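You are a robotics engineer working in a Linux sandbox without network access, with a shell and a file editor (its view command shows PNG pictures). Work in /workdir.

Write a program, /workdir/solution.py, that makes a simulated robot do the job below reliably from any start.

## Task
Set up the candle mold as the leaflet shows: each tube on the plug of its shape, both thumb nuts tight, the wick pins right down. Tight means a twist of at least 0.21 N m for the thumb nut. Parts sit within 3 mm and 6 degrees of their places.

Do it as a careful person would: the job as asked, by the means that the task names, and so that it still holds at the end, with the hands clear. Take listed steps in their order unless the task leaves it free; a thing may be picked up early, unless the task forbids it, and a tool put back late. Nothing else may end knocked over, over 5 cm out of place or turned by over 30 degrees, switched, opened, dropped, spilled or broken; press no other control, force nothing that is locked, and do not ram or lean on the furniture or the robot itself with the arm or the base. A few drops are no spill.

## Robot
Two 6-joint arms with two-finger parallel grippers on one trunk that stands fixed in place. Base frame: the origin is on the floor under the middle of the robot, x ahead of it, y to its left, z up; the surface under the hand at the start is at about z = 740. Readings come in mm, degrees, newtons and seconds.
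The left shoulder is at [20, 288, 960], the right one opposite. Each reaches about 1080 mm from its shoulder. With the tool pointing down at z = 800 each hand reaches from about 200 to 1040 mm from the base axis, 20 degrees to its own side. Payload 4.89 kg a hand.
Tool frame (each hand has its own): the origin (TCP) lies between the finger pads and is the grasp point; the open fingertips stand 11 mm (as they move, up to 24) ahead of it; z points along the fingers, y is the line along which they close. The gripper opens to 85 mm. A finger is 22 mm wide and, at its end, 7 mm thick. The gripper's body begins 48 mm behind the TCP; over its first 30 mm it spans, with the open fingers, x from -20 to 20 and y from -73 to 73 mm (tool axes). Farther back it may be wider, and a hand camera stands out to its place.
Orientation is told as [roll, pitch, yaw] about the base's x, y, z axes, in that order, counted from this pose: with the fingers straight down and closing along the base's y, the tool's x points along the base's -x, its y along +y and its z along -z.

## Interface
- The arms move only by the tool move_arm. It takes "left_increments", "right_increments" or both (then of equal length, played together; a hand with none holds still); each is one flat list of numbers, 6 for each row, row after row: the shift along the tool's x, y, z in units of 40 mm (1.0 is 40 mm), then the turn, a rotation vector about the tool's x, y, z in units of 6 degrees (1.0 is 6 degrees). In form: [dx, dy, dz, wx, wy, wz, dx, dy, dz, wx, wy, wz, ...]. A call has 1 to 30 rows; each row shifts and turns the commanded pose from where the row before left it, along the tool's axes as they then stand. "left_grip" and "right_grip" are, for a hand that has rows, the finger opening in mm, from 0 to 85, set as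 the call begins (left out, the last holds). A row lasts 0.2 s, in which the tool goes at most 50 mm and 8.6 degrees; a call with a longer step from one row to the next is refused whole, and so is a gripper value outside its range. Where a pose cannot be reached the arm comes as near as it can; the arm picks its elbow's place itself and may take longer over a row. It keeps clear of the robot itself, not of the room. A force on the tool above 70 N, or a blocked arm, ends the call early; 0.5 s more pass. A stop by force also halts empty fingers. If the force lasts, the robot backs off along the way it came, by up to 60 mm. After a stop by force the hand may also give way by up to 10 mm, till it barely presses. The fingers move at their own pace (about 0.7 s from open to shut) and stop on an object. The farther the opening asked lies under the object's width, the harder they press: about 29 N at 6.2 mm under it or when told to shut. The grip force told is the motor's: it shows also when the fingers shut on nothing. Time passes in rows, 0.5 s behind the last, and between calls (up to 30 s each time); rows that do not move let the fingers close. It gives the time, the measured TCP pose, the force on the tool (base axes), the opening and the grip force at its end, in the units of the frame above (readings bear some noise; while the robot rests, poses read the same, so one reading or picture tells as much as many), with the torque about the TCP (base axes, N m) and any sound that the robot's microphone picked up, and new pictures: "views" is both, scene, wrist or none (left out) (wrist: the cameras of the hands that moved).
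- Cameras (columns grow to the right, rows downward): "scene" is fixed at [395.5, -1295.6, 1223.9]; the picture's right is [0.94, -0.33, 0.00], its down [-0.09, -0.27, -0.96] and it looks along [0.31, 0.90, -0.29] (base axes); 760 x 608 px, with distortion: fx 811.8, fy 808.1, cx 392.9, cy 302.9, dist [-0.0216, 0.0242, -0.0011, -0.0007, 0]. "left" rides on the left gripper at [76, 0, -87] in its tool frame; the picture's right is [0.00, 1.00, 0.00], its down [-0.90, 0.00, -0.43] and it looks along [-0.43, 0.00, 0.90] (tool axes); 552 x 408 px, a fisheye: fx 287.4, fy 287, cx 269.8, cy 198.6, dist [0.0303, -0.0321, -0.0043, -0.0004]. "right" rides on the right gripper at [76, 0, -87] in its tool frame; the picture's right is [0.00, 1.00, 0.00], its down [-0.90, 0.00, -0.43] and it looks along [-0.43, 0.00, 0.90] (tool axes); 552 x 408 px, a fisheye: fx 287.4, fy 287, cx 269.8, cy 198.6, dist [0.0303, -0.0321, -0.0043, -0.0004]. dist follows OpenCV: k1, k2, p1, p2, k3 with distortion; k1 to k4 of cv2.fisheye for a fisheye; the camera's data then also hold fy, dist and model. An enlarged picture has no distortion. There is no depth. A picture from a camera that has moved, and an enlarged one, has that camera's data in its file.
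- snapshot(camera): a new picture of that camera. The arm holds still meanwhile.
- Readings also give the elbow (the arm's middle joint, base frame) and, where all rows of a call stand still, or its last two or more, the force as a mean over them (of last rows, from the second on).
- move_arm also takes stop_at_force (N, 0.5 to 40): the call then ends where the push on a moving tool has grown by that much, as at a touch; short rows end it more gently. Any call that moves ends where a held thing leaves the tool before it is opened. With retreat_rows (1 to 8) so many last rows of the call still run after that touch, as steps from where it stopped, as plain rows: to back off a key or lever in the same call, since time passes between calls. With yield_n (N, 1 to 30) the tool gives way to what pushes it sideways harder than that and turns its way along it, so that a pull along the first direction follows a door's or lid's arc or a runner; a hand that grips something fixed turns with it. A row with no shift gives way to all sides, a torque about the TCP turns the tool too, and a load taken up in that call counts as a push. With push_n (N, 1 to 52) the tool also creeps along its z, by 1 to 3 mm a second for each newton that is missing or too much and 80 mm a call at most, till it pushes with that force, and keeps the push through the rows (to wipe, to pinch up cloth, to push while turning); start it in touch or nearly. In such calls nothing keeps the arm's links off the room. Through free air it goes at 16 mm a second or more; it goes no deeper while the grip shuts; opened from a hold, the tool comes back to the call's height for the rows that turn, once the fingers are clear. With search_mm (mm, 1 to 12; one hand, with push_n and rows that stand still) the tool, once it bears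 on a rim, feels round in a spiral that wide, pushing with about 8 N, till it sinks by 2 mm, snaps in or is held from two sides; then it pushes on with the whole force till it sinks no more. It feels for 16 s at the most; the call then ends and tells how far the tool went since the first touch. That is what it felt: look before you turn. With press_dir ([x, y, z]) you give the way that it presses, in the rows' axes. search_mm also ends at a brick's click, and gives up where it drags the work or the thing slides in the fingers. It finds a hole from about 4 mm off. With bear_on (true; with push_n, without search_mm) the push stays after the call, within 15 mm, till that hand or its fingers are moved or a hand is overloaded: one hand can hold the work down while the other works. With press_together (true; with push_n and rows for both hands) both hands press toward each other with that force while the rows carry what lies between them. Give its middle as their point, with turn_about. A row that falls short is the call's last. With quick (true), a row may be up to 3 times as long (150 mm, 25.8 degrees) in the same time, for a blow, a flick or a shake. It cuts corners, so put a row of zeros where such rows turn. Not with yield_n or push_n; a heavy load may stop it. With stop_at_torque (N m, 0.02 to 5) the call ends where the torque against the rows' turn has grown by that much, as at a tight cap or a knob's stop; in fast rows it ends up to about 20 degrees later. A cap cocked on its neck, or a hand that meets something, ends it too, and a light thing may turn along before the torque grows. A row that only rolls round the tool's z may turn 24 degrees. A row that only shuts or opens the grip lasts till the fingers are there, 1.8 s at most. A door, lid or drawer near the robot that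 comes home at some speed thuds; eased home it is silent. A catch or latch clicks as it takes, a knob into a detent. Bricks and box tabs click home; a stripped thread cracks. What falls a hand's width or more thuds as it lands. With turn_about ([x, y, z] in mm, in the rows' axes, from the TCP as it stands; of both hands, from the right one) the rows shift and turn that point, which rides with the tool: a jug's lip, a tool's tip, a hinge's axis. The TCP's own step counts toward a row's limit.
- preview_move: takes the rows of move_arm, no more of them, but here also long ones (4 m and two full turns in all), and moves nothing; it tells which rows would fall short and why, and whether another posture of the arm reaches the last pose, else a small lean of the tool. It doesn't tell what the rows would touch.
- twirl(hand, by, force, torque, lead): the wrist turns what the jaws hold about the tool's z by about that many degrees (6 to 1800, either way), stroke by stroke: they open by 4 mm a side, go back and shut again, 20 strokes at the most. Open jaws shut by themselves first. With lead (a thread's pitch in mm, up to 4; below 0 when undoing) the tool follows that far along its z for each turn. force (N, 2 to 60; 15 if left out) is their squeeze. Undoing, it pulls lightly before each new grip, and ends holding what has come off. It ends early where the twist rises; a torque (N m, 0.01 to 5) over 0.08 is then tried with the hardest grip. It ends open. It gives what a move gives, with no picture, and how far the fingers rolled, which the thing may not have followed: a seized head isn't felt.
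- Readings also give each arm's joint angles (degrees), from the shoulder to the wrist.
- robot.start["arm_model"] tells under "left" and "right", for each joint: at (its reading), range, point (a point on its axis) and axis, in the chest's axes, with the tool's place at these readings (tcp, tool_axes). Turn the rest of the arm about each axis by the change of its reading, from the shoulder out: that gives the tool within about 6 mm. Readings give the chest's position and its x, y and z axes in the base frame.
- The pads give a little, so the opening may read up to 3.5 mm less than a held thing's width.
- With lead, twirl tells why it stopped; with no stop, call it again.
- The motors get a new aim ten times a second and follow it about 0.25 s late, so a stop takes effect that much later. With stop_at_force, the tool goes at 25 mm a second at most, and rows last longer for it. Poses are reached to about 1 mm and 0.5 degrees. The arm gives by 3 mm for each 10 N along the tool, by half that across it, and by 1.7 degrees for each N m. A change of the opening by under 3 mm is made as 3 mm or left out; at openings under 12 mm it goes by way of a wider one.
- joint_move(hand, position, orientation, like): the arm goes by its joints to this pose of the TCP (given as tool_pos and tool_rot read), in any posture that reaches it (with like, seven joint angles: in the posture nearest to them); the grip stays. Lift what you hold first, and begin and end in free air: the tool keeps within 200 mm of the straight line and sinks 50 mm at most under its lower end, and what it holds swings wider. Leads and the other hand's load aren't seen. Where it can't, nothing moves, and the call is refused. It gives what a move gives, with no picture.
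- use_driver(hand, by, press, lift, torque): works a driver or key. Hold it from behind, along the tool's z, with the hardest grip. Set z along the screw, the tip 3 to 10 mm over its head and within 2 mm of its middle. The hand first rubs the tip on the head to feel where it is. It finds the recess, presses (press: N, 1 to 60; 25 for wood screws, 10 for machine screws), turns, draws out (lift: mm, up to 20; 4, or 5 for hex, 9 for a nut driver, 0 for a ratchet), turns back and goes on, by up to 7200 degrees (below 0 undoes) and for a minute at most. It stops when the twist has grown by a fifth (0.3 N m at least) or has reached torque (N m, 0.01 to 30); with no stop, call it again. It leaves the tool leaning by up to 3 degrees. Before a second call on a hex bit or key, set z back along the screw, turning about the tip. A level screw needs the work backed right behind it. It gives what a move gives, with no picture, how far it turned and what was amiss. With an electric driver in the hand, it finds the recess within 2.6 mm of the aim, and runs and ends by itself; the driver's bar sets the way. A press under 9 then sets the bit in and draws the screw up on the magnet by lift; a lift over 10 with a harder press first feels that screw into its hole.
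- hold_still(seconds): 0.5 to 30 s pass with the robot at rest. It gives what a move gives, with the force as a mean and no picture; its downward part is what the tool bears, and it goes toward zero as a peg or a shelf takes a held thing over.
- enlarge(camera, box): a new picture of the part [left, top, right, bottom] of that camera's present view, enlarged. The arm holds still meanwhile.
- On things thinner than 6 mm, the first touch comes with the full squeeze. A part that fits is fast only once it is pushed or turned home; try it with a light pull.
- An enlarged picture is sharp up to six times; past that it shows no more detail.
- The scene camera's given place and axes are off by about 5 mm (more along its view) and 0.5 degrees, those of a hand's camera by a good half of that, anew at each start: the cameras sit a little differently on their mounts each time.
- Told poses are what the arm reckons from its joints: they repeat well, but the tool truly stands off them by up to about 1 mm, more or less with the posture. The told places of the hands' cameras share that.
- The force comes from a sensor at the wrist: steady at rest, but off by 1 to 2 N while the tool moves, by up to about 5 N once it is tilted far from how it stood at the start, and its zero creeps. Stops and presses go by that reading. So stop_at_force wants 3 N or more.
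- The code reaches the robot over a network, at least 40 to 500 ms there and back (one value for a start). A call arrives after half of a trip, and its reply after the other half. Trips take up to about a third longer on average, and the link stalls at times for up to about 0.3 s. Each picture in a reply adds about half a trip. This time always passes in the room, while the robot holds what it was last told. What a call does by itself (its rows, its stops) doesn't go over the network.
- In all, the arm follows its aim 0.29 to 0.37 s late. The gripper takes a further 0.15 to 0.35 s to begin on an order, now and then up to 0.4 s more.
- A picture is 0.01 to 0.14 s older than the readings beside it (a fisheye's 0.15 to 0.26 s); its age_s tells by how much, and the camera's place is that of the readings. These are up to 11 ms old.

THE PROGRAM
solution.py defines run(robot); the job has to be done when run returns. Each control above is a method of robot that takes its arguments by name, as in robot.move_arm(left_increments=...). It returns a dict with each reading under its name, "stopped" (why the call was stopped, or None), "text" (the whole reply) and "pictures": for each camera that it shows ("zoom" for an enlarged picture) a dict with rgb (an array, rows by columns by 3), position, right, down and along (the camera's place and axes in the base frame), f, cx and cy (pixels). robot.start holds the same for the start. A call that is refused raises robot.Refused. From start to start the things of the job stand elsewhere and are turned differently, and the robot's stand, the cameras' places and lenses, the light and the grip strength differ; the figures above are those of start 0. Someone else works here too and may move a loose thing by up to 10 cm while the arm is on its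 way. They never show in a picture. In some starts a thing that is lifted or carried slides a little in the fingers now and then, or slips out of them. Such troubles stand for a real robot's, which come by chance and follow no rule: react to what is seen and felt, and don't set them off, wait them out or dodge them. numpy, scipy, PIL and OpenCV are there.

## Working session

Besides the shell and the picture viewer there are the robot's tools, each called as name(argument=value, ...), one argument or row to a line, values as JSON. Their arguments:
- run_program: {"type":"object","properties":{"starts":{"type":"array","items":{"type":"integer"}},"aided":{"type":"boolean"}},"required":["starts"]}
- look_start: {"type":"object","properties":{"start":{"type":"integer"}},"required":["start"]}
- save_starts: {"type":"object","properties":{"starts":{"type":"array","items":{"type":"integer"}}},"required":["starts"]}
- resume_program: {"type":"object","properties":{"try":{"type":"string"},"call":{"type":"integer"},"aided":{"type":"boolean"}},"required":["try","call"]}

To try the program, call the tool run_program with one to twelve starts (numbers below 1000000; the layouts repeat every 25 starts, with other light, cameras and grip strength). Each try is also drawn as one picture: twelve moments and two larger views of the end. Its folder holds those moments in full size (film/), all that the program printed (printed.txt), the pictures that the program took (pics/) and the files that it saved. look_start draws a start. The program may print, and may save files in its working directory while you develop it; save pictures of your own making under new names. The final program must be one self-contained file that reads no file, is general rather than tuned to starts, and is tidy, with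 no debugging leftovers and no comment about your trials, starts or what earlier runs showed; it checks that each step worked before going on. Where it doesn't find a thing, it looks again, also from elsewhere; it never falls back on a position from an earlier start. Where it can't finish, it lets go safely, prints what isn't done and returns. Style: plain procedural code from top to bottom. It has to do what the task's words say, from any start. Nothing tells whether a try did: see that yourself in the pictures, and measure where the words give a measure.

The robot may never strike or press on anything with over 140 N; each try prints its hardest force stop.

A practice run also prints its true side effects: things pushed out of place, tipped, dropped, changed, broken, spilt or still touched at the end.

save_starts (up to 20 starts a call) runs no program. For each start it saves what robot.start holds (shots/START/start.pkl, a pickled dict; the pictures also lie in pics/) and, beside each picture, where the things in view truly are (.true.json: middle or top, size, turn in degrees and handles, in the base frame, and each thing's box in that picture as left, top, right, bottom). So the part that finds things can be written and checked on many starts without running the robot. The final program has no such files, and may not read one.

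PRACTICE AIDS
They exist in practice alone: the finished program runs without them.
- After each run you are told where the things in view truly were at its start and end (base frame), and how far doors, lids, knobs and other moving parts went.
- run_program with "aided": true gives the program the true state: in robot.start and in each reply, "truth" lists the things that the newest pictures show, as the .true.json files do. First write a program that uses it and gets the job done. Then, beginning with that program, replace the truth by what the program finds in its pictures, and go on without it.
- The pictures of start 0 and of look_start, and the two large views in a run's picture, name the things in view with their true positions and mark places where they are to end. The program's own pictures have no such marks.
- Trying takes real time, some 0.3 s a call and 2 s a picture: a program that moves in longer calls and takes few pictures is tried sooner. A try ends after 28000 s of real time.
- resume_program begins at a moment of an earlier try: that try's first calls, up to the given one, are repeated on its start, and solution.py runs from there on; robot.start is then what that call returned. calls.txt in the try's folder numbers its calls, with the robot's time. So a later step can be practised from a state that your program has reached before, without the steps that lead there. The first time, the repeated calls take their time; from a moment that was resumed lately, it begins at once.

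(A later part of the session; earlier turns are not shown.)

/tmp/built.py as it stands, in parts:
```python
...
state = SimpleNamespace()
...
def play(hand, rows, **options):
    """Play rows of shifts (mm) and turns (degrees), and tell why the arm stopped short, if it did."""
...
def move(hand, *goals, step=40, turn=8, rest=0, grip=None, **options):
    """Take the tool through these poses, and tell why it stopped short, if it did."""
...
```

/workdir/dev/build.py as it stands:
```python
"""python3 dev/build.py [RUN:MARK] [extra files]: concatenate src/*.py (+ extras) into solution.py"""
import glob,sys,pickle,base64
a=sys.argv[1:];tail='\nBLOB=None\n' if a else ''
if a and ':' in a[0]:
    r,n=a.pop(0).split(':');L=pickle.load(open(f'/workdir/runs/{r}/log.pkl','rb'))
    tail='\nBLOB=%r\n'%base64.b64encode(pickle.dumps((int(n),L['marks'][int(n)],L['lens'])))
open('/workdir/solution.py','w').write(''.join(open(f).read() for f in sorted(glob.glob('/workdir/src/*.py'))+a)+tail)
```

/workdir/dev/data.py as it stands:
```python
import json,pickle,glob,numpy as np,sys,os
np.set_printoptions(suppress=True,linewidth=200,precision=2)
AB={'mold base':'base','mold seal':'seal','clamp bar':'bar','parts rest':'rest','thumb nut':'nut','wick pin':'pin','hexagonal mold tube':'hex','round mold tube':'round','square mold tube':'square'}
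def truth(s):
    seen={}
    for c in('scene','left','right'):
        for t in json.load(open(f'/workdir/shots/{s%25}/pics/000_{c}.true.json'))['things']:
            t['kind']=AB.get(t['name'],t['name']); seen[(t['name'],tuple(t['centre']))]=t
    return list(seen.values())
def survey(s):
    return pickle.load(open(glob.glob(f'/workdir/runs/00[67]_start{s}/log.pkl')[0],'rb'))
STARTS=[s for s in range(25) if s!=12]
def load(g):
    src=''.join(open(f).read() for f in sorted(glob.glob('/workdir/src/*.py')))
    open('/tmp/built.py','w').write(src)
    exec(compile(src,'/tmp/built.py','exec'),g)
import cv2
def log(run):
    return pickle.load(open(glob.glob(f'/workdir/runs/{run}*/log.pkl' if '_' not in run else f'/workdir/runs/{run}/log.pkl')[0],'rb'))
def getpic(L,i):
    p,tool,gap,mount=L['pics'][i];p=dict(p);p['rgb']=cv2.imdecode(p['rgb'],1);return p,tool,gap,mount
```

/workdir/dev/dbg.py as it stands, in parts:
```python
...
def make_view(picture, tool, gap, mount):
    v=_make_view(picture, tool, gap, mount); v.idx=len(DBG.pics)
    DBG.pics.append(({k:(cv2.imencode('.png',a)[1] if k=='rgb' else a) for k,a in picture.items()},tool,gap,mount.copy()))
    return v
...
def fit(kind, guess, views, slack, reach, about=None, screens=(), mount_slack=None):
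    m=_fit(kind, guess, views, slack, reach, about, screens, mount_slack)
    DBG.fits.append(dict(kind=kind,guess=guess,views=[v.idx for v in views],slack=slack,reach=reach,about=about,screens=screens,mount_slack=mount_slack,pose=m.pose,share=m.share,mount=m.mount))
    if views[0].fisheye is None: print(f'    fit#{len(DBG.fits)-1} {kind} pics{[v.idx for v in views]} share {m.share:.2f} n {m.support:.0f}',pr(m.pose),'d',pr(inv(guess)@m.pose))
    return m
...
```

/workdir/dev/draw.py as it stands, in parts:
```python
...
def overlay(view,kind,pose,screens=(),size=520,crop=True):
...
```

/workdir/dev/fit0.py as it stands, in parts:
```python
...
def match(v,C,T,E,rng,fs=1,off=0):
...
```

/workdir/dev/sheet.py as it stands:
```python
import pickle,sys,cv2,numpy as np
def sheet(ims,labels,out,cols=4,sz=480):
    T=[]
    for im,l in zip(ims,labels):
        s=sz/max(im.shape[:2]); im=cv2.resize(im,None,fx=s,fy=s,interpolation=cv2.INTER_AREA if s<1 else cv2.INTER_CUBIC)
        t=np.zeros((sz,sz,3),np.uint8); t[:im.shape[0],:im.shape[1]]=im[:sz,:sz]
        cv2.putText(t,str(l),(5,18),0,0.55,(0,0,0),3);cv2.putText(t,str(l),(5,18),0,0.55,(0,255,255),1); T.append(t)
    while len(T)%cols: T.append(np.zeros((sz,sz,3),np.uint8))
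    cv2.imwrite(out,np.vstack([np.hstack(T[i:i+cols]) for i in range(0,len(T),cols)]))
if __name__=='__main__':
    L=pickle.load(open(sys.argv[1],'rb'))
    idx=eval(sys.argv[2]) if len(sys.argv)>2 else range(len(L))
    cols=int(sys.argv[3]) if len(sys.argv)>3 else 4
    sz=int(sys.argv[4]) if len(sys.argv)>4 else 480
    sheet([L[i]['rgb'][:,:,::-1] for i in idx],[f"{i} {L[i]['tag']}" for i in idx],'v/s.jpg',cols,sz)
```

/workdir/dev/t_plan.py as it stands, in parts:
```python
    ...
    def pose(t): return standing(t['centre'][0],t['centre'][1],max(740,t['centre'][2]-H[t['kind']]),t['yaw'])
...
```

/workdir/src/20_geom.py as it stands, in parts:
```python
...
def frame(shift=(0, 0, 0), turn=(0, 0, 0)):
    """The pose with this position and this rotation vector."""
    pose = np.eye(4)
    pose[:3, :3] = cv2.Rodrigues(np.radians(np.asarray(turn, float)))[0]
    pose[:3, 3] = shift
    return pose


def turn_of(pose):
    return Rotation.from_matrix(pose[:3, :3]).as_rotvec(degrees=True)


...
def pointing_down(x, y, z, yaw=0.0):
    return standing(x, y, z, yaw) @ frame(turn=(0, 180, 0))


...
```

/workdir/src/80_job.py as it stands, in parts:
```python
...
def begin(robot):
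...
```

```bash
cd /workdir; grep -E "TROUBLE" runs/022_*/printed.txt | grep -vE "start(34|42|27)" | cut -c1-170; echo; grep -vE "mark" runs/022_start34/printed.txt | sed -n '/round grip/,$p' | cut -c1-190 | head -24; echo;  sed -n '/square grip/,$p' runs/022_start27/printed.txt | cut -c1-190 | head -8; grep "in hand" runs/022_start27/printed.txt
```

```text
runs/022_start26/printed.txt:  TROUBLE t372 the bar did not go down
runs/022_start33/printed.txt:  TROUBLE t154 stopped in row 6 (left hand): the held thing left the tool; the commanded pose is now the measured one
runs/022_start35/printed.txt:  TROUBLE t321 the bar does not sit in its place
runs/022_start35/printed.txt:  TROUBLE t760 the nuts do not stay tight
runs/022_start40/printed.txt:  TROUBLE t264 the fingers did not close on the bar
runs/022_start40/printed.txt:  TROUBLE t283 the fingers did not close on the bar
runs/022_start40/printed.txt:  TROUBLE t301 the fingers did not close on the bar
runs/022_start40/printed.txt:  TROUBLE t319 the fingers did not close on the bar
runs/022_start45/printed.txt:  TROUBLE t157 stopped in row 7 (right hand): the held thing left the tool; the commanded pose is now the measured one
runs/022_start45/printed.txt:  TROUBLE t383 the bar does not sit in its place

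round grip left 0.3 [ 825.85  290.24  805.55 -179.9     0.   -180.  ]
    fit#123 round pics[21] share 0.86 n 154 [825.8  288.93 740.46   0.04  -0.02   0.  ] d [-0.05 -1.2   1.11  0.14 -0.02 -0.  ]
    fit#124 round pics[21] share 0.85 n 152 [825.8  288.85 740.41  -0.02  -0.01   0.  ] d [-0.05 -1.28  1.05  0.07 -0.   -0.  ]
    t175 move_arm left {'left_grip': 0.0} [825.2, 288.7, 807.0] F [-0.3, 0.4, 0.7] M [-0.06, -0.03, 0.0] gap 49.1 36.1 
    t177 move_arm left {} [825.3, 288.5, 856.7] F [-0.4, 0.3, -0.3] M [-0.05, -0.04, -0.03] gap 38.9 0.0 stopped in row 7 (left hand): the held thing left the tool; the commanded pose is now
  TROUBLE t177 stopped in row 7 (left hand): the held thing left the tool; the commanded pose is now the measured one
    t180 move_arm left {'left_grip': 12.0} [825.6, 288.6, 856.5] F [-0.3, 0.2, -0.2] M [-0.04, -0.04, -0.03] gap 11.9 0.1 
  found round:table hex:table square:table bar:table nut:table nut:table pin:table pin:table pin:table
round grip left 0.3 [ 826.54  289.31  806.2   180.     -0.04 -180.  ]
    fit#224 round pics[28] share 0.86 n 154 [826.32 288.26 740.35   0.06  -0.02  -0.  ] d [-0.17 -1.06  0.36  0.06 -0.06 -0.  ]
    fit#225 round pics[28] share 0.86 n 153 [826.28 288.22 740.34   0.04   0.02  -0.  ] d [-0.21 -1.1   0.35  0.03 -0.03 -0.  ]
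    t247 move_arm left {'left_grip': 0.0} [826.8, 289.0, 806.6] F [-0.5, 0.3, 0.3] M [-0.05, -0.08, 0.0] gap 48.9 36.6 
    fit#226 round pics[29] share 0.91 n 75 [825.41 289.53 888.35   0.18  -0.08  -0.01] d [-0.49  1.21 -0.15  0.08 -0.08 -0.01]
    fit#227 round pics[29] share 0.89 n 73 [825.42 289.53 888.34   0.28  -0.08  -0.01] d [-0.48  1.21 -0.17  0.18 -0.08 -0.01]
  in hand [   0.49    1.21   66.35 -179.92    0.08 -179.99] gap 48.9 36.5
    fit#228 base pics[30] share 0.62 n 90 [ 695.01 -103.51  739.93    0.06    0.    -15.55] d [-1.13 -0.05 -0.07  0.06  0.   -0.02]
    fit#229 base pics[30] share 0.61 n 89 [ 695.   -103.47  739.98    0.02   -0.    -15.56] d [-1.15 -0.02 -0.02  0.02 -0.   -0.04]
    fit#230 round pics[31] share 0.20 n 23 [ 761.47 -122.34  777.97   -0.72   -3.12  -30.62] d [-1.06 -0.55 -2.68 -0.9  -3.04 -0.  ]
    fit#231 round pics[31] share 0.17 n 14 [ 761.78 -122.86  780.58   -0.33    0.07  -30.61] d [-0.53 -0.83 -0.07 -0.51  0.15  0.  ]
  TROUBLE t264 the round is not in the fingers as it should be
    fit#232 base pics[32] share 0.60 n 86 [ 694.81 -103.32  739.96    0.04    0.01  -15.53] d [-0.25  0.13 -0.04  0.04  0.01  0.01]
    fit#233 base pics[32] share 0.60 n 86 [ 694.8  -103.3   739.99    0.01    0.    -15.54] d [-0.26  0.14 -0.01  0.01  0.    0.01]
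    fit#234 round pics[33] share 0.22 n 26 [ 762.74 -121.84  777.75   -0.58   -3.63  -30.6 ] d [-0.56 -0.57 -3.2  -0.66 -3.35  0.02]
    fit#235 round pics[33] share 0.17 n 15 [ 762.34 -121.71  780.98   -0.3     0.07  -30.61] d [-0.95 -0.66  0.04 -0.39  0.35  0.  ]

square grip left 3.1 [ 929.25   90.06  806.88 -179.99    8.03  165.98]
    fit#243 square pics[38] share 0.88 n 152 [929.5   89.48 740.33  -0.07  -0.01  76.41] d [-0.5   0.66  0.7  -0.04 -0.02  0.42]
    fit#244 square pics[38] share 0.87 n 151 [929.5   89.47 740.3   -0.05   0.    76.4 ] d [-0.51  0.66  0.67 -0.02 -0.01  0.42]
    t296 move_arm left {'left_grip': 0.0} [928.8, 90.0, 807.4] F [0.2, 1.2, -0.3] M [-0.18, 0.03, -0.01] gap 50.1 22.8 
    fit#245 square pics[39] share 0.16 n 11 [934.21  89.28 890.77  -4.37   0.13  76.14] d [ 1.47  0.17  0.02 -0.57 -0.54 -0.15]
    fit#246 square pics[39] share 0.08 n 5 [934.66  89.05 890.8   -3.86  -0.3   76.4 ] d [ 1.34 -0.32  0.02 -0.06 -1.    0.08]
  TROUBLE t300 the square is not in the fingers as it should be
    fit#247 base pics[40] share 0.95 n 115 [675.44 -64.48 739.93  -0.06  -0.12 -21.59] d [ 0.3   0.05 -0.07 -0.06 -0.12 -0.08]
  in hand [   0.42   -0.72   21.31 -179.59    0.06   -0.18] gap 53.2 4.0
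  in hand [   0.43   -0.41   21.24 -179.63    0.12   -0.17] gap 53.2 3.2
  in hand [  -0.76    1.59   66.23 -179.72    0.02  164.98] gap 49.7 22.8
  in hand [  -0.48    1.5    66.07 -179.84   -0.12  164.98] gap 49.7 22.8
  in hand [  -0.35    1.27   67.07 -179.77    0.03 -179.99] gap 50.1 22.7
  in hand [   0.42    1.34   66.79 -179.84   -0.02 -179.96] gap 50.1 22.4
```

```bash
cd /workdir && cat > /tmp/t.py <<'EOF'
import sys;sys.path.insert(0,'/workdir/dev')
from draw import *
ims=[];lab=[]
for run,n in (('022_start34',230),('022_start27',245)):
    L=log(run);F=L['fits'][n];v=make_view(*getpic(L,F['views'][0]))
    best=max((fit(F['kind'],F['about']@frame((dx,0,dz),(0,a,0))@inv(F['about'])@F['guess'],[v],(3,1,3,2,4,1),6,F['about']) for dz in (0,5,10,15,20) for dx in (-6,0,6) for a in (-8,0,8)),key=lambda m:m.share)
    d=inv(F['about'])@best.pose@inv(F['guess'])@F['about'];print(run,best.share,d[:3,3],turn_of(d))
    ims+=[overlay(v,F['kind'],best.pose,size=400,crop=False)];lab+=[run]
sheet(ims,lab,'/workdir/v/s.jpg',2,400)
EOF
python3 /tmp/t.py; grep -B6 -A6 TROUBLE runs/022_start33/printed.txt | cut -c1-170 | grep -v "fit#.*[13579] "; echo; grep -B8 -A8 "TROUBLE t157" runs/022_start45/printed.txt | cut -c1-170; echo; sed -n '/mark.*nut/,/TROUBLE t476/p' runs/022_start42/printed.txt | grep -E "in hand|hover|touch|grip|stop|nut pics"| cut -c1-170; grep TROUBLE runs/022_start42/printed.txt | head -5
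```

```text
022_start34 0.7843293127490293 [ 0.31 -0.64 16.18] [ 0.06  0.12 -0.02]
022_start27 0.7851702157041721 [ 2.95  1.38 21.14] [0.02 0.1  0.03]
== mark 59 round t=131 real=247
round grip left 0.0 [ 872.99  292.54  806.13 -179.93    0.03 -180.  ]
    t150 move_arm left {'left_grip': 0.0} [873.8, 292.4, 807.1] F [-0.8, -0.3, 0.8] M [0.01, -0.11, 0.0] gap 49.5 32.7 
    t154 move_arm left {} [873.8, 292.5, 954.3] F [-0.1, -0.1, 0.5] M [0.0, -0.01, -0.03] gap 38.7 0.0 stopped in row 6 (left hand): the held thing left the tool; the com
  TROUBLE t154 stopped in row 6 (left hand): the held thing left the tool; the commanded pose is now the measured one
    t156 move_arm left {'left_grip': 12.0} [873.7, 292.6, 954.7] F [-0.2, -0.2, 0.9] M [0.03, -0.02, -0.02] gap 12.1 0.1 
  found round:table hex:table square:table bar:table nut:table nut:table pin:table pin:table pin:lost
round grip left 0.0 [ 872.82  292.17  806.39 -179.99    0.02 -180.  ]
    t217 move_arm left {'left_grip': 0.0} [872.4, 291.3, 806.9] F [-0.7, -0.4, 1.4] M [0.02, -0.1, -0.02] gap 49.9 32.2 

    fit#127 seal pics[20] share 0.79 n 269 [ 769.53 -126.35  755.98   -0.05    0.04  102.41] d [ 1.1   0.06 -0.02 -0.04  0.05 -0.14]
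    fit#128 seal pics[20] share 0.79 n 269 [ 769.54 -126.36  755.97   -0.05    0.04  102.41] d [ 1.09  0.06 -0.02 -0.04  0.05 -0.14]
== mark 59 round t=139 real=217
round grip right 2.2 [ 701.29  229.47  806.74 -179.92    8.   -149.99]
    fit#129 round pics[21] share 0.81 n 144 [699.4  231.03 740.15   0.05  -0.09   0.  ] d [-2.83  1.13  0.67  0.12 -0.05 -0.  ]
    fit#130 round pics[21] share 0.80 n 143 [699.39 230.96 740.13  -0.01  -0.07   0.  ] d [-2.84  1.06  0.64  0.05 -0.03 -0.  ]
    t155 move_arm right {'right_grip': 0.0} [698.7, 230.6, 807.6] F [0.0, 0.1, 0.0] M [-0.01, -0.01, -0.01] gap 48.7 28.8 
    t157 move_arm right {} [698.9, 230.5, 857.9] F [0.5, -0.1, -0.9] M [0.03, 0.06, -0.02] gap 38.3 0.1 stopped in row 7 (right hand): the held thing left the tool; the c
  TROUBLE t157 stopped in row 7 (right hand): the held thing left the tool; the commanded pose is now the measured one
  found round:table hex:table square:table bar:table nut:table nut:table pin:table pin:table pin:table
round grip right 2.2 [ 702.62  226.4   806.86 -179.96    8.22 -149.99]
    fit#233 round pics[28] share 0.78 n 140 [701.2  228.28 740.01   0.09  -0.17  -0.  ] d [-2.55  1.27  0.4   0.02  0.04  0.  ]
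    fit#234 round pics[28] share 0.79 n 141 [701.26 228.29 739.97   0.09  -0.2   -0.  ] d [-2.49  1.28  0.36  0.01  0.01  0.  ]
    t231 move_arm right {'right_grip': 0.0} [699.7, 227.0, 807.6] F [0.1, -0.3, -0.3] M [0.04, 0.02, -0.02] gap 49.3 28.8 
    fit#235 round pics[29] share 0.97 n 80 [700.48 227.46 888.64   0.07  -0.11   0.4 ] d [ 0.18  0.33 -0.22  0.14  0.16  0.02]
    fit#236 round pics[29] share 0.97 n 80 [700.47 227.46 888.65   0.07  -0.12   0.4 ] d [ 0.18  0.32 -0.21  0.14  0.15  0.02]
  in hand [   8.06    0.2    66.99  176.13   -7.08 -149.77] gap 49.3 28.4

nut grip right 0.0 [ 821.21 -295.18  767.67  179.98    0.01  180.  ]
    fit#163 nut pics[41] share 0.76 n 70 [ 820.96 -295.42  740.19    0.02    0.      0.  ] d [-0.26 -0.25  0.72 -0.01  0.01 -0.  ]
    fit#164 nut pics[41] share 0.75 n 70 [ 821.09 -295.42  739.92    0.02   -0.01   -0.  ] d [-0.13 -0.25  0.45 -0.   -0.    0.  ]
    t304 move_arm right {'right_grip': 0.0} [821.3, -295.1, 768.1] F [0.1, 0.0, 0.0] M [0.0, 0.04, -0.01] gap 29.6 22.8 
    t307 move_arm right {} [820.8, -295.2, 893.3] F [0.1, 0.6, 0.1] M [-0.1, 0.04, -0.02] gap 0.0 12.3 stopped in row 4 (right hand): the held thing left the tool; the co
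  TROUBLE t307 stopped in row 4 (right hand): the held thing left the tool; the commanded pose is now the measured one
    t308 move_arm right {'right_grip': 12.0} [820.7, -295.3, 893.6] F [0.2, 0.5, -0.2] M [-0.08, 0.03, -0.02] gap 12.0 0.2 
nut grip right 0.1 [ 743.68 -306.65  767.85 -179.98    0.05  150.  ]
    fit#189 nut pics[48] share 0.74 n 69 [ 742.09 -306.37  740.11   -0.04   -0.02    0.  ] d [-1.61  0.3   0.46  0.    0.01  0.  ]
    fit#190 nut pics[48] share 0.74 n 69 [ 742.16 -306.41  739.93   -0.04   -0.04    0.  ] d [-1.53  0.26  0.27 -0.    0.   -0.  ]
    t367 move_arm right {'right_grip': 0.0} [742.2, -306.4, 768.2] F [-0.3, -0.2, -0.1] M [0.01, -0.03, 0.01] gap 29.6 22.8 
    fit#191 nut pics[49] share 0.74 n 45 [ 742.35 -306.24  888.54   -0.27   -0.08    0.  ] d [ 0.2  -0.17 -0.26 -0.33 -0.39  0.  ]
    fit#192 nut pics[49] share 0.73 n 46 [ 742.28 -306.18  888.63   -0.16    0.      0.  ] d [ 0.13 -0.11 -0.17 -0.22 -0.31  0.  ]
  in hand [ -0.26  -0.05  28.46 179.67   0.39 150.  ] gap 29.6 22.9
    fit#195 nut pics[51] share 0.83 n 46 [631.23  12.17 879.68   0.23   0.08  56.2 ] d [-0.09 -0.35  0.23  0.26 -0.05 -0.  ]
    fit#196 nut pics[51] share 0.81 n 45 [631.35  12.08 879.6   -0.2    0.24  56.2 ] d [-0.1  -0.5   0.15 -0.17  0.12  0.  ]
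  in hand [ -0.35  -0.4   28.22 179.93   0.44 150.  ] gap 29.6 22.4
  hover [-125.19    0.37  138.85    0.18    0.05  119.81]
    t383 move_arm right {'stop_at_force': 5} [631.1, 12.2, 886.5] F [-0.3, -0.3, 0.6] M [0.01, -0.04, 0.02] gap 29.6 22.6 stopped in row 3 (right hand): the force on the 
  touch True [-125.      0.3   117.95    0.18    0.05  119.81]
    t385 move_arm right {'right_grip': 41.0} [631.1, 12.2, 886.5] F [-0.7, 0.0, 0.0] M [0.0, -0.1, 0.02] gap 40.8 0.1 
    fit#197 nut pics[52] share 0.87 n 81 [630.98  11.8  858.87   0.07   0.01  56.39] d [ 0.01  0.11  0.54  0.03 -0.01 -0.  ]
    fit#198 nut pics[52] share 0.87 n 81 [631.    11.8  858.83   0.05   0.02  56.39] d [ 0.02  0.1   0.51  0.   -0.   -0.  ]
nut grip right 0.0 [ 837.36 -348.81  767.78 -179.97    0.01 -180.  ]
    fit#199 nut pics[53] share 0.42 n 39 [ 834.42 -348.98  738.98   -0.02   -0.01    0.  ] d [-2.95 -0.15 -0.61  0.01  0.01  0.  ]
    fit#200 nut pics[53] share 0.44 n 40 [ 834.6  -348.61  739.44   -0.03   -0.01    0.  ] d [-2.77  0.22 -0.14  0.    0.    0.  ]
    t401 move_arm right {'right_grip': 0.0} [834.7, -348.7, 767.2] F [-0.3, 0.7, 0.4] M [-0.04, -0.03, 0.0] gap 28.9 23.0 
    fit#201 nut pics[54] share 0.61 n 33 [ 835.   -348.41  887.51   -0.45   -0.91   -0.4 ] d [ 0.05 -0.15 -0.99 -0.35 -0.81  0.  ]
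    fit#202 nut pics[54] share 0.60 n 32 [ 834.74 -348.35  887.88   -0.28   -0.71   -0.4 ] d [-0.21 -0.1  -0.62 -0.18 -0.61  0.  ]
  in hand [ -0.05  -0.15  29.19 179.65   0.81 180.  ] gap 28.9 22.7
    fit#205 nut pics[56] share 0.64 n 34 [ 743.72 -213.14  876.46   -0.61    0.68   12.  ] d [ 0.9  -0.62 -2.05 -0.47  0.79  0.  ]
    fit#206 nut pics[56] share 0.54 n 30 [ 742.87 -213.21  878.48   -0.52   -0.09   12.01] d [ 0.06 -0.52 -0.03 -0.37  0.02  0.01]
  in hand [  -0.97   -0.79   31.22  179.19    0.02 -180.  ] gap 28.9 23.0
  hover [125.59  -0.02 138.36   0.11   0.15  75.01]
  touch True [125.23  -0.27 115.26   0.11   0.15  75.01]
    t420 move_arm right {'right_grip': 41.0} [741.4, -212.2, 886.8] F [0.0, 0.3, 0.2] M [-0.05, -0.01, -0.01] gap 41.6 0.0 
    fit#207 nut pics[57] share 0.59 n 55 [ 742.55 -211.98  847.6    -0.08    0.08   11.59] d [  0.01   0.02 -10.61  -0.06   0.04  -0.  ]
    fit#208 nut pics[57] share 0.15 n 14 [ 742.74 -212.05  859.78   -0.01    0.04   11.59] d [ 0.18 -0.1   1.57  0.01  0.01  0.  ]
nut grip right 2.1 [ 742.58 -211.93  875.8  -179.9     0.06  116.59]
    fit#209 nut pics[58] share 0.57 n 43 [ 742.5  -212.23  847.18   -0.07    0.08   11.59] d [-0.1  -0.24 -0.43  0.01  0.    0.  ]
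    fit#210 nut pics[58] share 0.56 n 42 [ 742.47 -212.14  847.36   -0.08    0.08   11.59] d [-0.11 -0.14 -0.25  0.01  0.    0.  ]
    t433 move_arm right {'right_grip': 0.0} [743.0, -212.2, 875.5] F [-0.5, 0.0, 0.6] M [-0.03, -0.03, -0.01] gap 30.0 22.5 
    fit#211 nut pics[59] share 0.61 n 39 [ 742.43 -211.88  896.26   -0.1     0.     11.8 ] d [-0.15  0.14 -0.34 -0.32  0.05  0.  ]
    fit#212 nut pics[59] share 0.61 n 39 [ 742.42 -211.81  896.33   -0.01   -0.02   11.8 ] d [-0.14  0.21 -0.28 -0.23  0.02  0.  ]
  in hand [  0.24  -0.08  28.48 179.77  -0.02 105.  ] gap 30.0 22.8
    fit#215 nut pics[61] share 0.58 n 36 [ 742.49 -212.08  879.24    0.39    0.18   86.6 ] d [-0.23 -0.13 -0.09  0.02  0.09  0.  ]
    fit#216 nut pics[61] share 0.59 n 37 [ 742.58 -212.13  879.17    0.26    0.34   86.6 ] d [-0.27 -0.21 -0.15 -0.11  0.26  0.  ]
  in hand [  0.1   -0.4   28.63 179.66  -0.28 105.  ] gap 30.0 22.7
  hover [124.98  -0.09 138.98   0.23   0.3  149.98]
  touch True [125.04   0.52 114.67   0.13   0.28 149.98]
    t446 move_arm right {'right_grip': 41.0} [743.4, -211.5, 883.5] F [0.2, 0.4, 0.4] M [-0.07, 0.02, 0.0] gap 41.2 0.1 
    fit#217 nut pics[62] share 0.59 n 55 [ 742.65 -212.35  847.54    0.09    0.09   86.63] d [ -0.23  -0.02 -10.65   0.05   0.06   0.  ]
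    fit#218 nut pics[62] share 0.16 n 15 [ 742.62 -212.18  857.54    0.03    0.04   86.63] d [-0.07  0.02 -0.66 -0.01  0.   -0.  ]
nut grip right 2.1 [ 742.7  -212.31  875.74 -179.88    0.04  116.63]
    fit#219 nut pics[63] share 0.55 n 42 [ 742.62 -212.02  847.16    0.09    0.09   86.63] d [ 0.33  0.05 -0.38  0.   -0.01 -0.  ]
    fit#220 nut pics[63] share 0.56 n 43 [ 742.59 -211.95  847.31    0.09    0.09   86.63] d [ 0.4   0.08 -0.23  0.   -0.   -0.  ]
    t458 move_arm right {'right_grip': 0.0} [742.5, -211.8, 875.9] F [-1.5, 0.2, 0.1] M [-0.03, -0.04, 0.01] gap 28.9 23.0 
    fit#221 nut pics[64] share 0.67 n 37 [ 742.61 -212.    896.41   -0.2    -0.03   86.7 ] d [-0.22 -0.27 -0.69  0.1   0.26  0.  ]
    fit#222 nut pics[64] share 0.65 n 36 [ 742.62 -211.86  896.57   -0.37   -0.21   86.7 ] d [-0.08 -0.27 -0.53 -0.08  0.08  0.  ]
  in hand [  -0.33    0.12   28.89 -179.9    -0.26   30.  ] gap 28.9 23.2
    fit#225 nut pics[66] share 0.65 n 36 [ 742.53 -212.68  877.91    0.36   -0.23  161.3 ] d [ 0.04  0.28 -1.6   0.23  0.18  0.  ]
    fit#226 nut pics[66] share 0.63 n 35 [ 742.34 -212.68  878.15    0.34   -0.4   161.3 ] d [ 0.23  0.34 -1.35  0.2   0.01  0.  ]
  in hand [  -0.16   -0.11   30.49 -179.68   -0.44   30.  ] gap 28.9 22.6
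  hover [ 125.12   -0.47  138.94   -0.17   -0.16 -134.78]
  touch True [ 125.07   -0.54  115.14   -0.17   -0.16 -134.78]
    t474 move_arm right {'right_grip': 41.0} [742.1, -212.4, 885.8] F [0.0, -0.1, 0.4] M [0.01, 0.01, 0.0] gap 41.6 0.0 
    fit#227 nut pics[67] share 0.62 n 58 [ 742.05 -212.44  847.47    0.08   -0.02  161.58] d [  0.14   0.67 -10.8    0.04  -0.    -0.  ]
    fit#228 nut pics[67] share 0.09 n 8 [ 742.51 -211.97  858.89    0.04   -0.02  161.58] d [-0.15  0.09  0.62 -0.   -0.    0.  ]
  TROUBLE t307 stopped in row 4 (right hand): the held thing left the tool; the commanded pose is now the measured one
  TROUBLE t422 the nut does not sit in its place
  TROUBLE t447 the nut does not sit in its place
  TROUBLE t476 the nut does not sit in its place
  TROUBLE t488 stopped in row 6 (right hand): the held thing left the tool; the commanded pose is now the measured one
```

View /workdir/v/s.jpg

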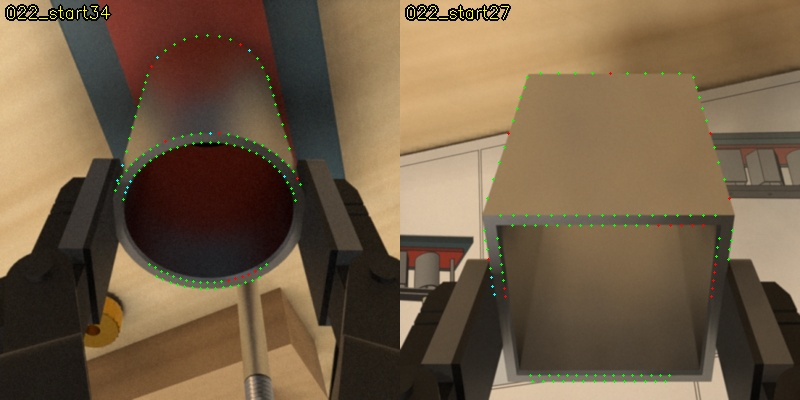

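```bash
cd /workdir && python3 - <<'EOF'
import sys;sys.path.insert(0,'/workdir/dev')
from draw import *
ims=[];lab=[]
def add(run,n,ov=True):
    L=log(run);F=L['fits'][n];v=make_view(*getpic(L,F['views'][0]))
    ims.append(overlay(v,F['kind'],F['pose'],F['screens'],size=380,crop=False) if ov else cv2.resize(v.image.astype(np.uint8)[:,:,::-1],(380,380)));lab.append(f"{run[4:]} f{n}")
add('022_start42',200,0);add('022_start42',201,0);add('022_start42',207,0)
import re
for run in ('022_start40','022_start35','022_start45'):
    t=open(f'runs/{run}/printed.txt').read();i=re.search('TROUBLE.*bar',t).start();n=int(re.findall(r'fit#(\d+) bar',t[:i])[-2]);add(run,n)
sheet(ims,lab,'/workdir/v/s.jpg',3,380)
EOF
for s in 40 35 45 26; do echo "-- $s"; sed -n '/mark.*bar/,/mark.*nut/p' runs/022_start$s/printed.txt | grep -vE "base pics" | cut -c1-150 | head -$([ $s = 40 ] && echo 7 || echo 20) | tail -n +2; done | awk '!/fit#/ || (++n%2)'
```

```text
-- 40
bar grip right 3.0 [ 816.16 -493.28  776.18  178.26    2.23 -166.07]
    fit#157 bar pics[36] share 0.47 n 70 [ 813.09 -493.64  751.9     1.77   -3.9    13.78] d [-4.01 -0.35  2.23  0.02 -1.68 -0.1 ]
    t263 move_arm right {'right_grip': 0.0} [811.2, -495.1, 778.9] F [-0.4, 0.3, -0.5] M [-0.05, -0.07, 0.0] gap 0.0 23.7 
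    t264 move_arm right {'right_grip': 36.0} [811.1, -495.1, 778.9] F [-0.5, 0.1, -0.5] M [-0.03, -0.07, 0.0] gap 35.9 0.0 
  TROUBLE t264 the fingers did not close on the bar
-- 35
bar grip right 3.2 [ 909.16 -543.47  772.19  179.64   -3.18  156.62]
    fit#158 bar pics[36] share 0.96 n 140 [ 905.97 -540.77  749.14   -0.28   -3.68  156.6 ] d [ 2.72 -1.07  3.13  0.07 -0.5  -0.02]
    t290 move_arm right {'right_grip': 0.0} [907.4, -541.4, 775.7] F [-1.2, -0.7, 1.8] M [0.11, -0.13, 0.03] gap 24.0 34.9 
    fit#160 bar over mold pics[37] share 0.95 n 51 [ 905.44 -540.4   898.31   -0.31   -3.72  156.62] d [ 0.2   0.05 -0.38  0.06  0.09 -0.38]
  in hand [   0.2    -0.05   26.76 -179.94   -0.09    0.38] gap 24.0 34.8
    fit#164 bar over mold pics[39] share 0.93 n 50 [758.07 -62.1  879.28  -0.14   0.12 -78.82] d [ 0.    0.19  0.14  0.2  -0.16  0.06]
  in hand [   0.2    -0.22   26.63 -179.74    0.05    0.31] gap 24.0 34.4
  hover [  0.08  -0.17 139.4   -0.04   0.07   0.28]
    t315 move_arm right {'stop_at_force': 5} [758.4, -62.4, 871.6] F [-0.7, -0.2, -1.3] M [0.04, -0.1, 0.0] gap 24.0 35.0 stopped in row 5 (right hand
    t317 move_arm right {'stop_at_force': 5} [758.4, -62.4, 869.1] F [-0.3, 0.3, 1.5] M [-0.2, -0.1, 0.02] gap 24.0 35.0 stopped in row 2 (right hand)
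  touch True [  0.55   0.28 102.51   0.16  -0.73   0.28]
    t319 move_arm right {'right_grip': 36.0} [758.5, -62.6, 869.1] F [-0.8, -0.3, 0.3] M [0.04, -0.11, 0.01] gap 36.5 0.0 
    fit#166 bar over mold pics[40] share 0.91 n 96 [758.41 -62.58 842.13  -0.2   -1.81 -78.83] d [ 0.25  0.12  3.16 -0.11 -1.88  0.26]
  TROUBLE t321 the bar does not sit in its place
bar grip left 4.7 [ 758.34  -61.74  868.49 -179.8     1.81  101.17]
-- 45
bar grip right 3.3 [ 945.48 -526.79  776.58 -179.97    0.97 -175.37]
    fit#263 bar pics[43] share 0.93 n 142 [ 941.62 -524.84  753.98   -0.08   -0.3     4.42] d [-4.08  2.27  3.85 -0.05  0.67 -0.22]
    t353 move_arm right {'right_grip': 0.0} [941.9, -524.7, 780.0] F [0.2, -0.1, 0.0] M [0.03, 0.0, 0.0] gap 24.1 28.6 
    fit#265 bar over mold pics[44] share 0.95 n 56 [ 941.63 -525.33  890.85   -0.38   -0.19    4.38] d [-1.06 -0.42  0.24 -0.48  0.61  0.28]
  in hand [  1.06  -0.42  26.14 179.52  -0.61 179.72] gap 24.1 28.6
    fit#269 bar over mold pics[46] share 0.88 n 50 [ 769.68 -128.9   879.36   -0.09   -0.23  -77.77] d [ 0.48 -0.03  0.11 -0.01 -0.14 -0.06]
  in hand [  0.59  -0.44  26.07 179.5   -0.51 179.77] gap 24.1 28.3
  hover [ -0.15  -0.45 139.35  -0.1   -0.21  -0.23]
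    t378 move_arm right {'stop_at_force': 5} [769.5, -127.9, 869.9] F [0.1, 0.2, -2.0] M [0.02, 0.01, -0.01] gap 24.1 28.8 stopped in row 5 (right han
    t380 move_arm right {'stop_at_force': 5} [769.8, -127.3, 868.5] F [0.0, -0.7, 0.0] M [-0.01, -0.06, -0.02] gap 24.1 28.9 stopped in row 2 (right h
  touch True [ -0.25  -0.05 102.55  -0.2   -0.41  -0.03]
    t382 move_arm right {'right_grip': 36.0} [769.7, -127.3, 868.5] F [-0.2, -0.3, -1.2] M [0.04, -0.04, -0.01] gap 36.5 0.1 
    fit#271 bar over mold pics[47] share 0.94 n 113 [ 769.16 -127.37  842.56    0.24   -1.93  -77.7 ] d [-0.14 -0.39  3.7   0.24 -1.95 -0.16]
  TROUBLE t383 the bar does not sit in its place
bar grip right 4.8 [ 768.86 -126.53  868.93 -179.76   -1.93  -77.7 ]
-- 26
bar grip right 3.5 [ 832.03 -610.26  776.74 -179.04   -0.93 -138.94]
    fit#157 bar pics[36] share 0.90 n 132 [ 832.64 -610.11  747.86   -0.99   -2.88   41.53] d [ 1.02  0.19 -2.49 -0.04 -3.82  0.41]
    t326 move_arm right {'right_grip': 0.0} [831.7, -610.7, 774.8] F [-0.3, -0.4, 1.3] M [0.03, -0.01, 0.01] gap 24.0 42.9 
    fit#159 bar over mold pics[37] share 0.85 n 47 [ 831.05 -609.5   894.76    0.43   -3.18   41.61] d [-0.63  1.18 -0.95  1.41 -0.37 -0.4 ]
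  in hand [  -0.12    1.13   27.02 -178.66    0.51 -179.58] gap 24.0 42.8
    fit#163 bar over mold pics[39] share 0.86 n 46 [ 731.18 -107.54  878.28   -0.37   -0.16   97.27] d [ 0.48 -0.16 -0.08 -0.21  0.16  0.07]
  in hand [  -0.61    0.98   26.99 -178.85    0.45 -179.66] gap 24.0 42.8
  hover [  -0.28    0.21  138.91   -0.22   -0.25 -179.88]
    t348 move_arm right {'stop_at_force': 5} [732.0, -108.9, 874.5] F [-0.6, -0.4, 1.5] M [-0.02, -0.03, 0.01] gap 24.0 43.1 stopped in row 5 (right h
    t350 move_arm right {'stop_at_force': 5} [731.9, -109.0, 874.3] F [0.2, -1.1, 0.7] M [0.12, 0.07, -0.01] gap 24.0 42.7 stopped in row 2 (right han
    t353 move_arm right {'stop_at_force': 5} [732.1, -109.1, 874.3] F [-1.0, -0.3, 0.8] M [0.04, -0.02, -0.01] gap 24.0 42.5 stopped in row 2 (right h
    t355 move_arm right {'stop_at_force': 5} [732.0, -108.8, 874.3] F [-0.9, -0.3, 2.1] M [-0.01, -0.03, -0.01] gap 24.0 42.8 stopped in row 2 (right 
    t358 move_arm right {'stop_at_force': 5} [731.6, -108.0, 874.2] F [-0.9, -0.9, 1.9] M [0.06, -0.05, -0.01] gap 24.0 43.2 stopped in row 2 (right h
    t360 move_arm right {'stop_at_force': 5} [731.8, -109.6, 874.3] F [-0.7, -0.7, 1.1] M [0.12, 0.0, 0.0] gap 24.0 42.7 stopped in row 2 (right hand)
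    t363 move_arm right {'stop_at_force': 5} [732.2, -108.1, 874.2] F [-5.3, -1.1, 1.1] M [-0.03, 0.1, -0.02] gap 24.0 42.5 stopped in row 2 (right ha
    t365 move_arm right {'stop_at_force': 5} [731.7, -109.2, 874.1] F [-0.7, -0.3, 0.4] M [0.13, 0.04, 0.0] gap 24.0 43.2 stopped in row 2 (right hand
```

View /workdir/v/s.jpg

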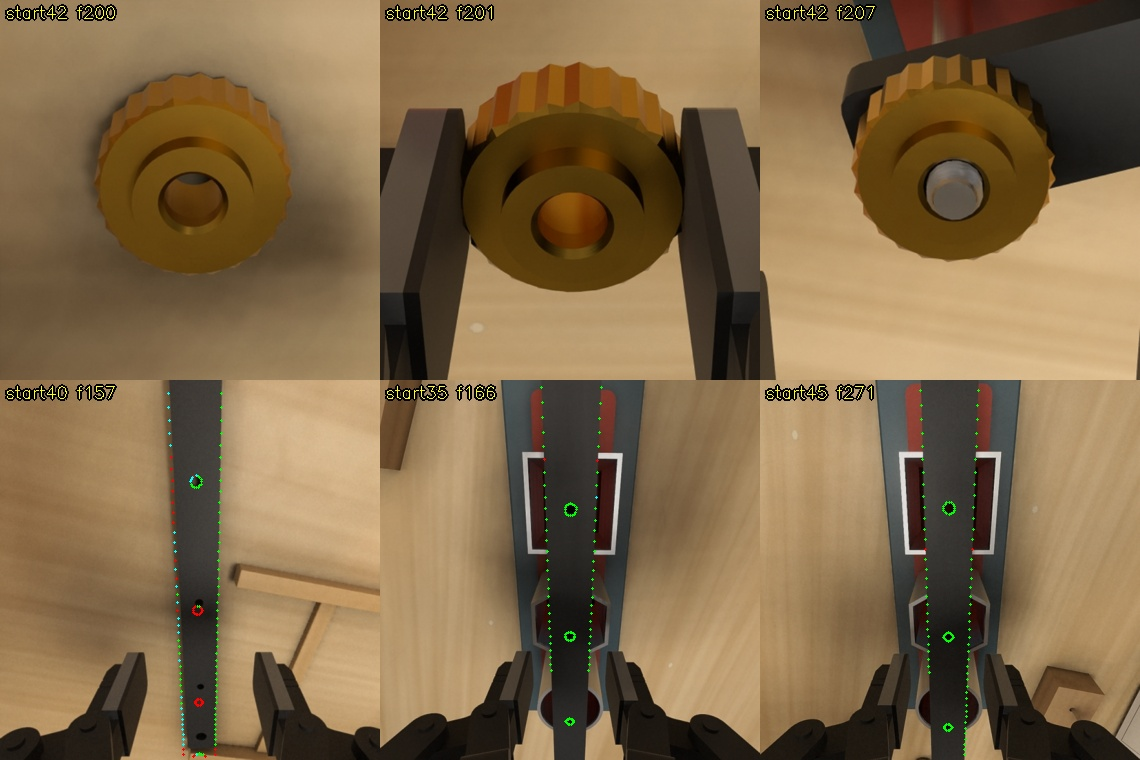

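```bash
cd /workdir && cat > dev/e3.py <<'EOF'
def run(robot):
    begin(robot);h='right'
    def P(): 
        r=state.readings;return r[h+'_tool_pos']+r[h+'_tool_rot']
    move(h,pointing_down(740,-100,950,33))
    def series(name,row,n,**o):
        out=[P()]
        for i in range(n): play(h,[row],**o);out.append(P())
        out=np.array(out);print(name);
        for k in (0,1,2,5): print('   ',np.round(out[:,k]-out[0,k],1).tolist())
    series('x .25',[.25,0,0,0,0,0],14)
    series('x -.25 +z',[-.25,0,2,0,0,0],10)
    series('yaw .12',[0,0,0,0,0,.12],14)
    series('x .25 yield',[.25,0,0,0,0,0],8,yield_n=5)
    series('yaw .12 yield',[0,0,0,0,0,.12],8,yield_n=5)
EOF
python3 dev/build.py dev/e3.py
```

```text
(no output)
```

run_program(
  starts=[0],
)

```text
start 0: the program ran to its end; ended at 59 s after 55 calls; force stops 0; side effects: none; picture: runs/023_start0/film.png
truly, at the start (base frame, mm): mold base middle [763.0, -26.0, 805.0], turned -79.0 degrees; mold seal middle [802.0, -381.0, 762.0], turned -4.0 degrees; round mold tube middle [939.0, 239.0, 777.0], turned -18.0 degrees; hexagonal mold tube middle [778.0, 198.0, 777.0], turned -79.0 degrees; square mold tube middle [944.0, 67.0, 777.0], turned 3.0 degrees; clamp bar middle [826.0, -479.0, 760.0], turned 174.0 degrees; wick pin middle [903.0, -157.0, 802.0], turned -67.0 degrees; wick pin middle [921.0, -206.0, 802.0], turned -67.0 degrees; wick pin middle [942.0, -250.0, 802.0], turned -67.0 degrees; thumb nut middle [705.0, -246.0, 748.0], turned -55.0 degrees; thumb nut middle [802.0, -221.0, 748.0], turned -92.0 degrees; parts rest middle [800.0, -413.0, 747.0], turned -4.0 degrees
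truly, at the end (base frame, mm): mold base middle [763.0, -26.0, 805.0], turned -79.0 degrees; mold seal middle [802.0, -381.0, 762.0], turned -4.0 degrees; round mold tube middle [939.0, 239.0, 777.0], turned -18.0 degrees; hexagonal mold tube middle [778.0, 198.0, 777.0], turned -79.0 degrees; square mold tube middle [944.0, 67.0, 777.0], turned 3.0 degrees; clamp bar middle [826.0, -479.0, 760.0], turned 174.0 degrees; wick pin middle [903.0, -157.0, 802.0], turned -67.0 degrees; wick pin middle [921.0, -206.0, 802.0], turned -67.0 degrees; wick pin middle [942.0, -250.0, 802.0], turned -67.0 degrees; thumb nut middle [705.0, -246.0, 748.0], turned -55.0 degrees; thumb nut middle [802.0, -221.0, 748.0], turned -92.0 degrees; pin block middle [923.0, -205.0, 758.0], turned -67.0 degrees; parts rest middle [800.0, -413.0, 747.0], turned -4.0 degrees; mold leaflet middle [1104.0, 113.0, 873.0], turned -89.0 degrees
x .25
    [0.0, -0.1, -0.1, -0.1, -0.6, -0.6, -0.6, -0.6, -1.4, -1.4, -1.7, -1.7, -1.7, -1.7, -1.7]
    [0.0, -0.1, -0.1, -0.1, -1.0, -0.9, -0.9, -0.9, -0.5, -0.5, -1.6, -1.6, -1.7, -1.6, -1.6]
    [0.0, -0.1, 0.0, 0.0, 0.1, 0.2, 0.2, 0.2, 0.0, 0.0, 0.0, 0.0, 0.0, 0.0, 0.0]
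    [0.0, -0.1, -0.1, -0.1, -0.1, -0.1, -0.1, -0.1, -0.1, -0.1, -0.1, -0.1, -0.1, -0.1, -0.1]
x -.25 +z
    [0.0, -0.1, -0.2, 0.1, 0.1, 0.0, 0.2, 1.4, 1.2, 1.3, 1.0]
    [0.0, 0.1, 0.0, 0.0, 0.1, -0.1, 1.0, 0.8, 0.6, 0.9, 0.6]
    [0.0, -1.8, -3.6, -6.0, -7.8, -9.7, -11.7, -13.6, -15.6, -17.9, -20.0]
    [0.0, 0.0, 0.0, 0.0, 0.0, 0.0, 0.0, 0.0, 0.0, 0.0, 0.0]
yaw .12
    [0.0, 0.1, 0.1, 0.1, 0.0, 0.0, 0.0, 0.0, 0.0, 0.0, 0.0, 0.0, 0.0, 0.0, 0.0]
    [0.0, 0.0, 0.0, 0.0, 0.0, 0.0, 0.0, 0.0, 0.0, 0.0, 0.0, 0.0, 0.0, 0.0, 0.0]
    [0.0, 0.1, 0.1, 0.1, 0.1, 0.1, 0.1, 0.1, 0.1, 0.1, 0.1, 0.1, 0.1, 0.1, 0.1]
    [0.0, 0.0, 0.0, 0.0, -0.5, -0.5, -0.5, -0.5, -1.0, -1.0, -1.0, -1.0, -1.5, -1.5, -1.5]
x .25 yield
    [0.0, 0.0, 0.0, 0.0, 0.0, -1.3, -1.3, -1.3, -1.3]
    [0.0, 0.0, 0.0, 0.0, 0.0, -0.5, -0.5, -0.5, -0.5]
    [0.0, 0.0, 0.0, 0.0, 0.0, 0.0, 0.1, 0.1, 0.1]
    [0.0, 0.0, 0.0, 0.0, 0.0, 0.0, 0.0, 0.0, 0.0]
yaw .12 yield
    [0.0, 0.0, 0.0, 0.0, 0.0, 0.0, 0.0, 0.0, 0.0]
    [0.0, 0.0, 0.0, 0.1, 0.1, 0.0, 0.0, 0.1, 0.1]
    [0.0, 0.0, 0.0, 0.0, 0.0, 0.0, 0.0, 0.0, 0.0]
    [0.0, 0.0, 0.0, -0.5, -0.5, -0.5, -0.5, -1.0, -1.0]
```

```bash
cd /workdir && python3 - <<'EOF'
import re,glob,collections
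out=collections.defaultdict(list)
for f in sorted(glob.glob('runs/022_*/printed.txt')):
    kind=None;cur=None
    for l in open(f):
        m=re.match(r'== mark \d+ (\w+)',l)
        if m: kind=m[1]
        if l.startswith('  hover'): cur=[]
        elif cur is not None and 'stop_at_force' in l: cur.append(float(re.search(r'\} \[[^,]+, [^,]+, ([\d.]+)',l)[1]))
        elif l.startswith('  touch'):
            z=float(l.split('[')[1].split()[2]);out[kind].append(f"{z:.1f}"+(str([round(c-cur[-1]+z) for c in cur[:-1]]).replace(' ','') if len(cur)>1 else ''));cur=None
for k,v in out.items(): print(k,' '.join(v))
EOF
grep -h -E "swing [0-9]+ -> .*False|TIGHT" runs/022_start35/printed.txt | awk '/TIGHT/{print; next}{gsub(/[\[\],]/,""); printf "%s:%s ", $2, $8}' | tail -7; for s in 29 40 45 48 33 26 47 37; do grep -h TIGHT runs/022_start$s/printed.txt | awk '{printf "%s ",$3}'; grep -m1 -oE "gap (29|28)\.[0-9] [0-9.]+" runs/022_start$s/printed.txt; done
```

```text
seal 16.0[109,109,108,107,109,108,109] 18.1 15.7 15.6 19.4[104,102,102] 16.1 16.6 19.1 15.0[28] 15.1 15.7 15.1
round 23.9 24.7 24.3 24.2 24.0 23.8 22.0 24.1 24.2 23.7 23.7
hex 24.4 24.6 21.3 24.0 24.6 24.6 24.4 24.5 23.8 24.1 24.8
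square 24.6 24.3 27.2 23.6 24.6 24.3 27.1[32,30,30] 24.4 23.9 23.1
bar 107.2[108,107,107,107,107,107,107,107,107] 100.2[130,107,105,104] 100.6[104] 99.6 102.5[105] 99.0 102.8[105] 99.6[108,105,110,108,105] 99.8 102.5[104] 99.1 99.2 99.0
nut 118.4 118.7 119.4 118.4 118.7 118.5 118.2 118.7 119.1 118.7 118.4 118.2 118.0 115.3 114.7 115.1 118.3 118.6 118.6 118.8 117.8 118.6
pin 17.6 18.7 17.3 18.1 18.1 17.2 18.3 18.0 18.4 18.2 18.2 17.0 18.0 18.4 17.3 17.8 17.7 16.7 17.9 17.9 17.6 17.9 18.1 17.0
300:0.03 300:0.04 300:0.04 300:0.04 300:0.04 171:0.04 300:0.04 300:0.03 300:0.04 300:0.03 300:0.03 300:0.03 300:0.04 14:0.03 48:0.06 48:0.06 48:0.05 48:0.08 48:0.09 48:0.11 14:0.12 48:0.12 48:0.18 46:0.26 22:0.24 28:0.41   TIGHTENED -125.0 507
14:0.28 16:0.26 22:0.17 48:0.38   TIGHTENED 125.0 100
14:0.04 48:0.3 14:0.19 42:0.38   TIGHTENED -125.0 118
14:0.33 14:0.03 48:0.29 15:0.32 14:0.31 14:0.11 48:0.28   TIGHTENED 125.0 167
14:0.09 48:0.31 14:0.18 48:0.26 27:0.31 14:0.15 48:0.27 24:0.37   TIGHTENED -125.0 238
468 83 14 gap 29.7 30.0
513 350 28 gap 29.6 30.0
641 32 gap 29.6 28.6
594 169 28 gap 29.1 35.5
499 59 gap 29.7 32.9
615 14 gap 29.9 42.4
630 14 gap 28.8 35.7
446 62 14 gap 29.5 43.9
```

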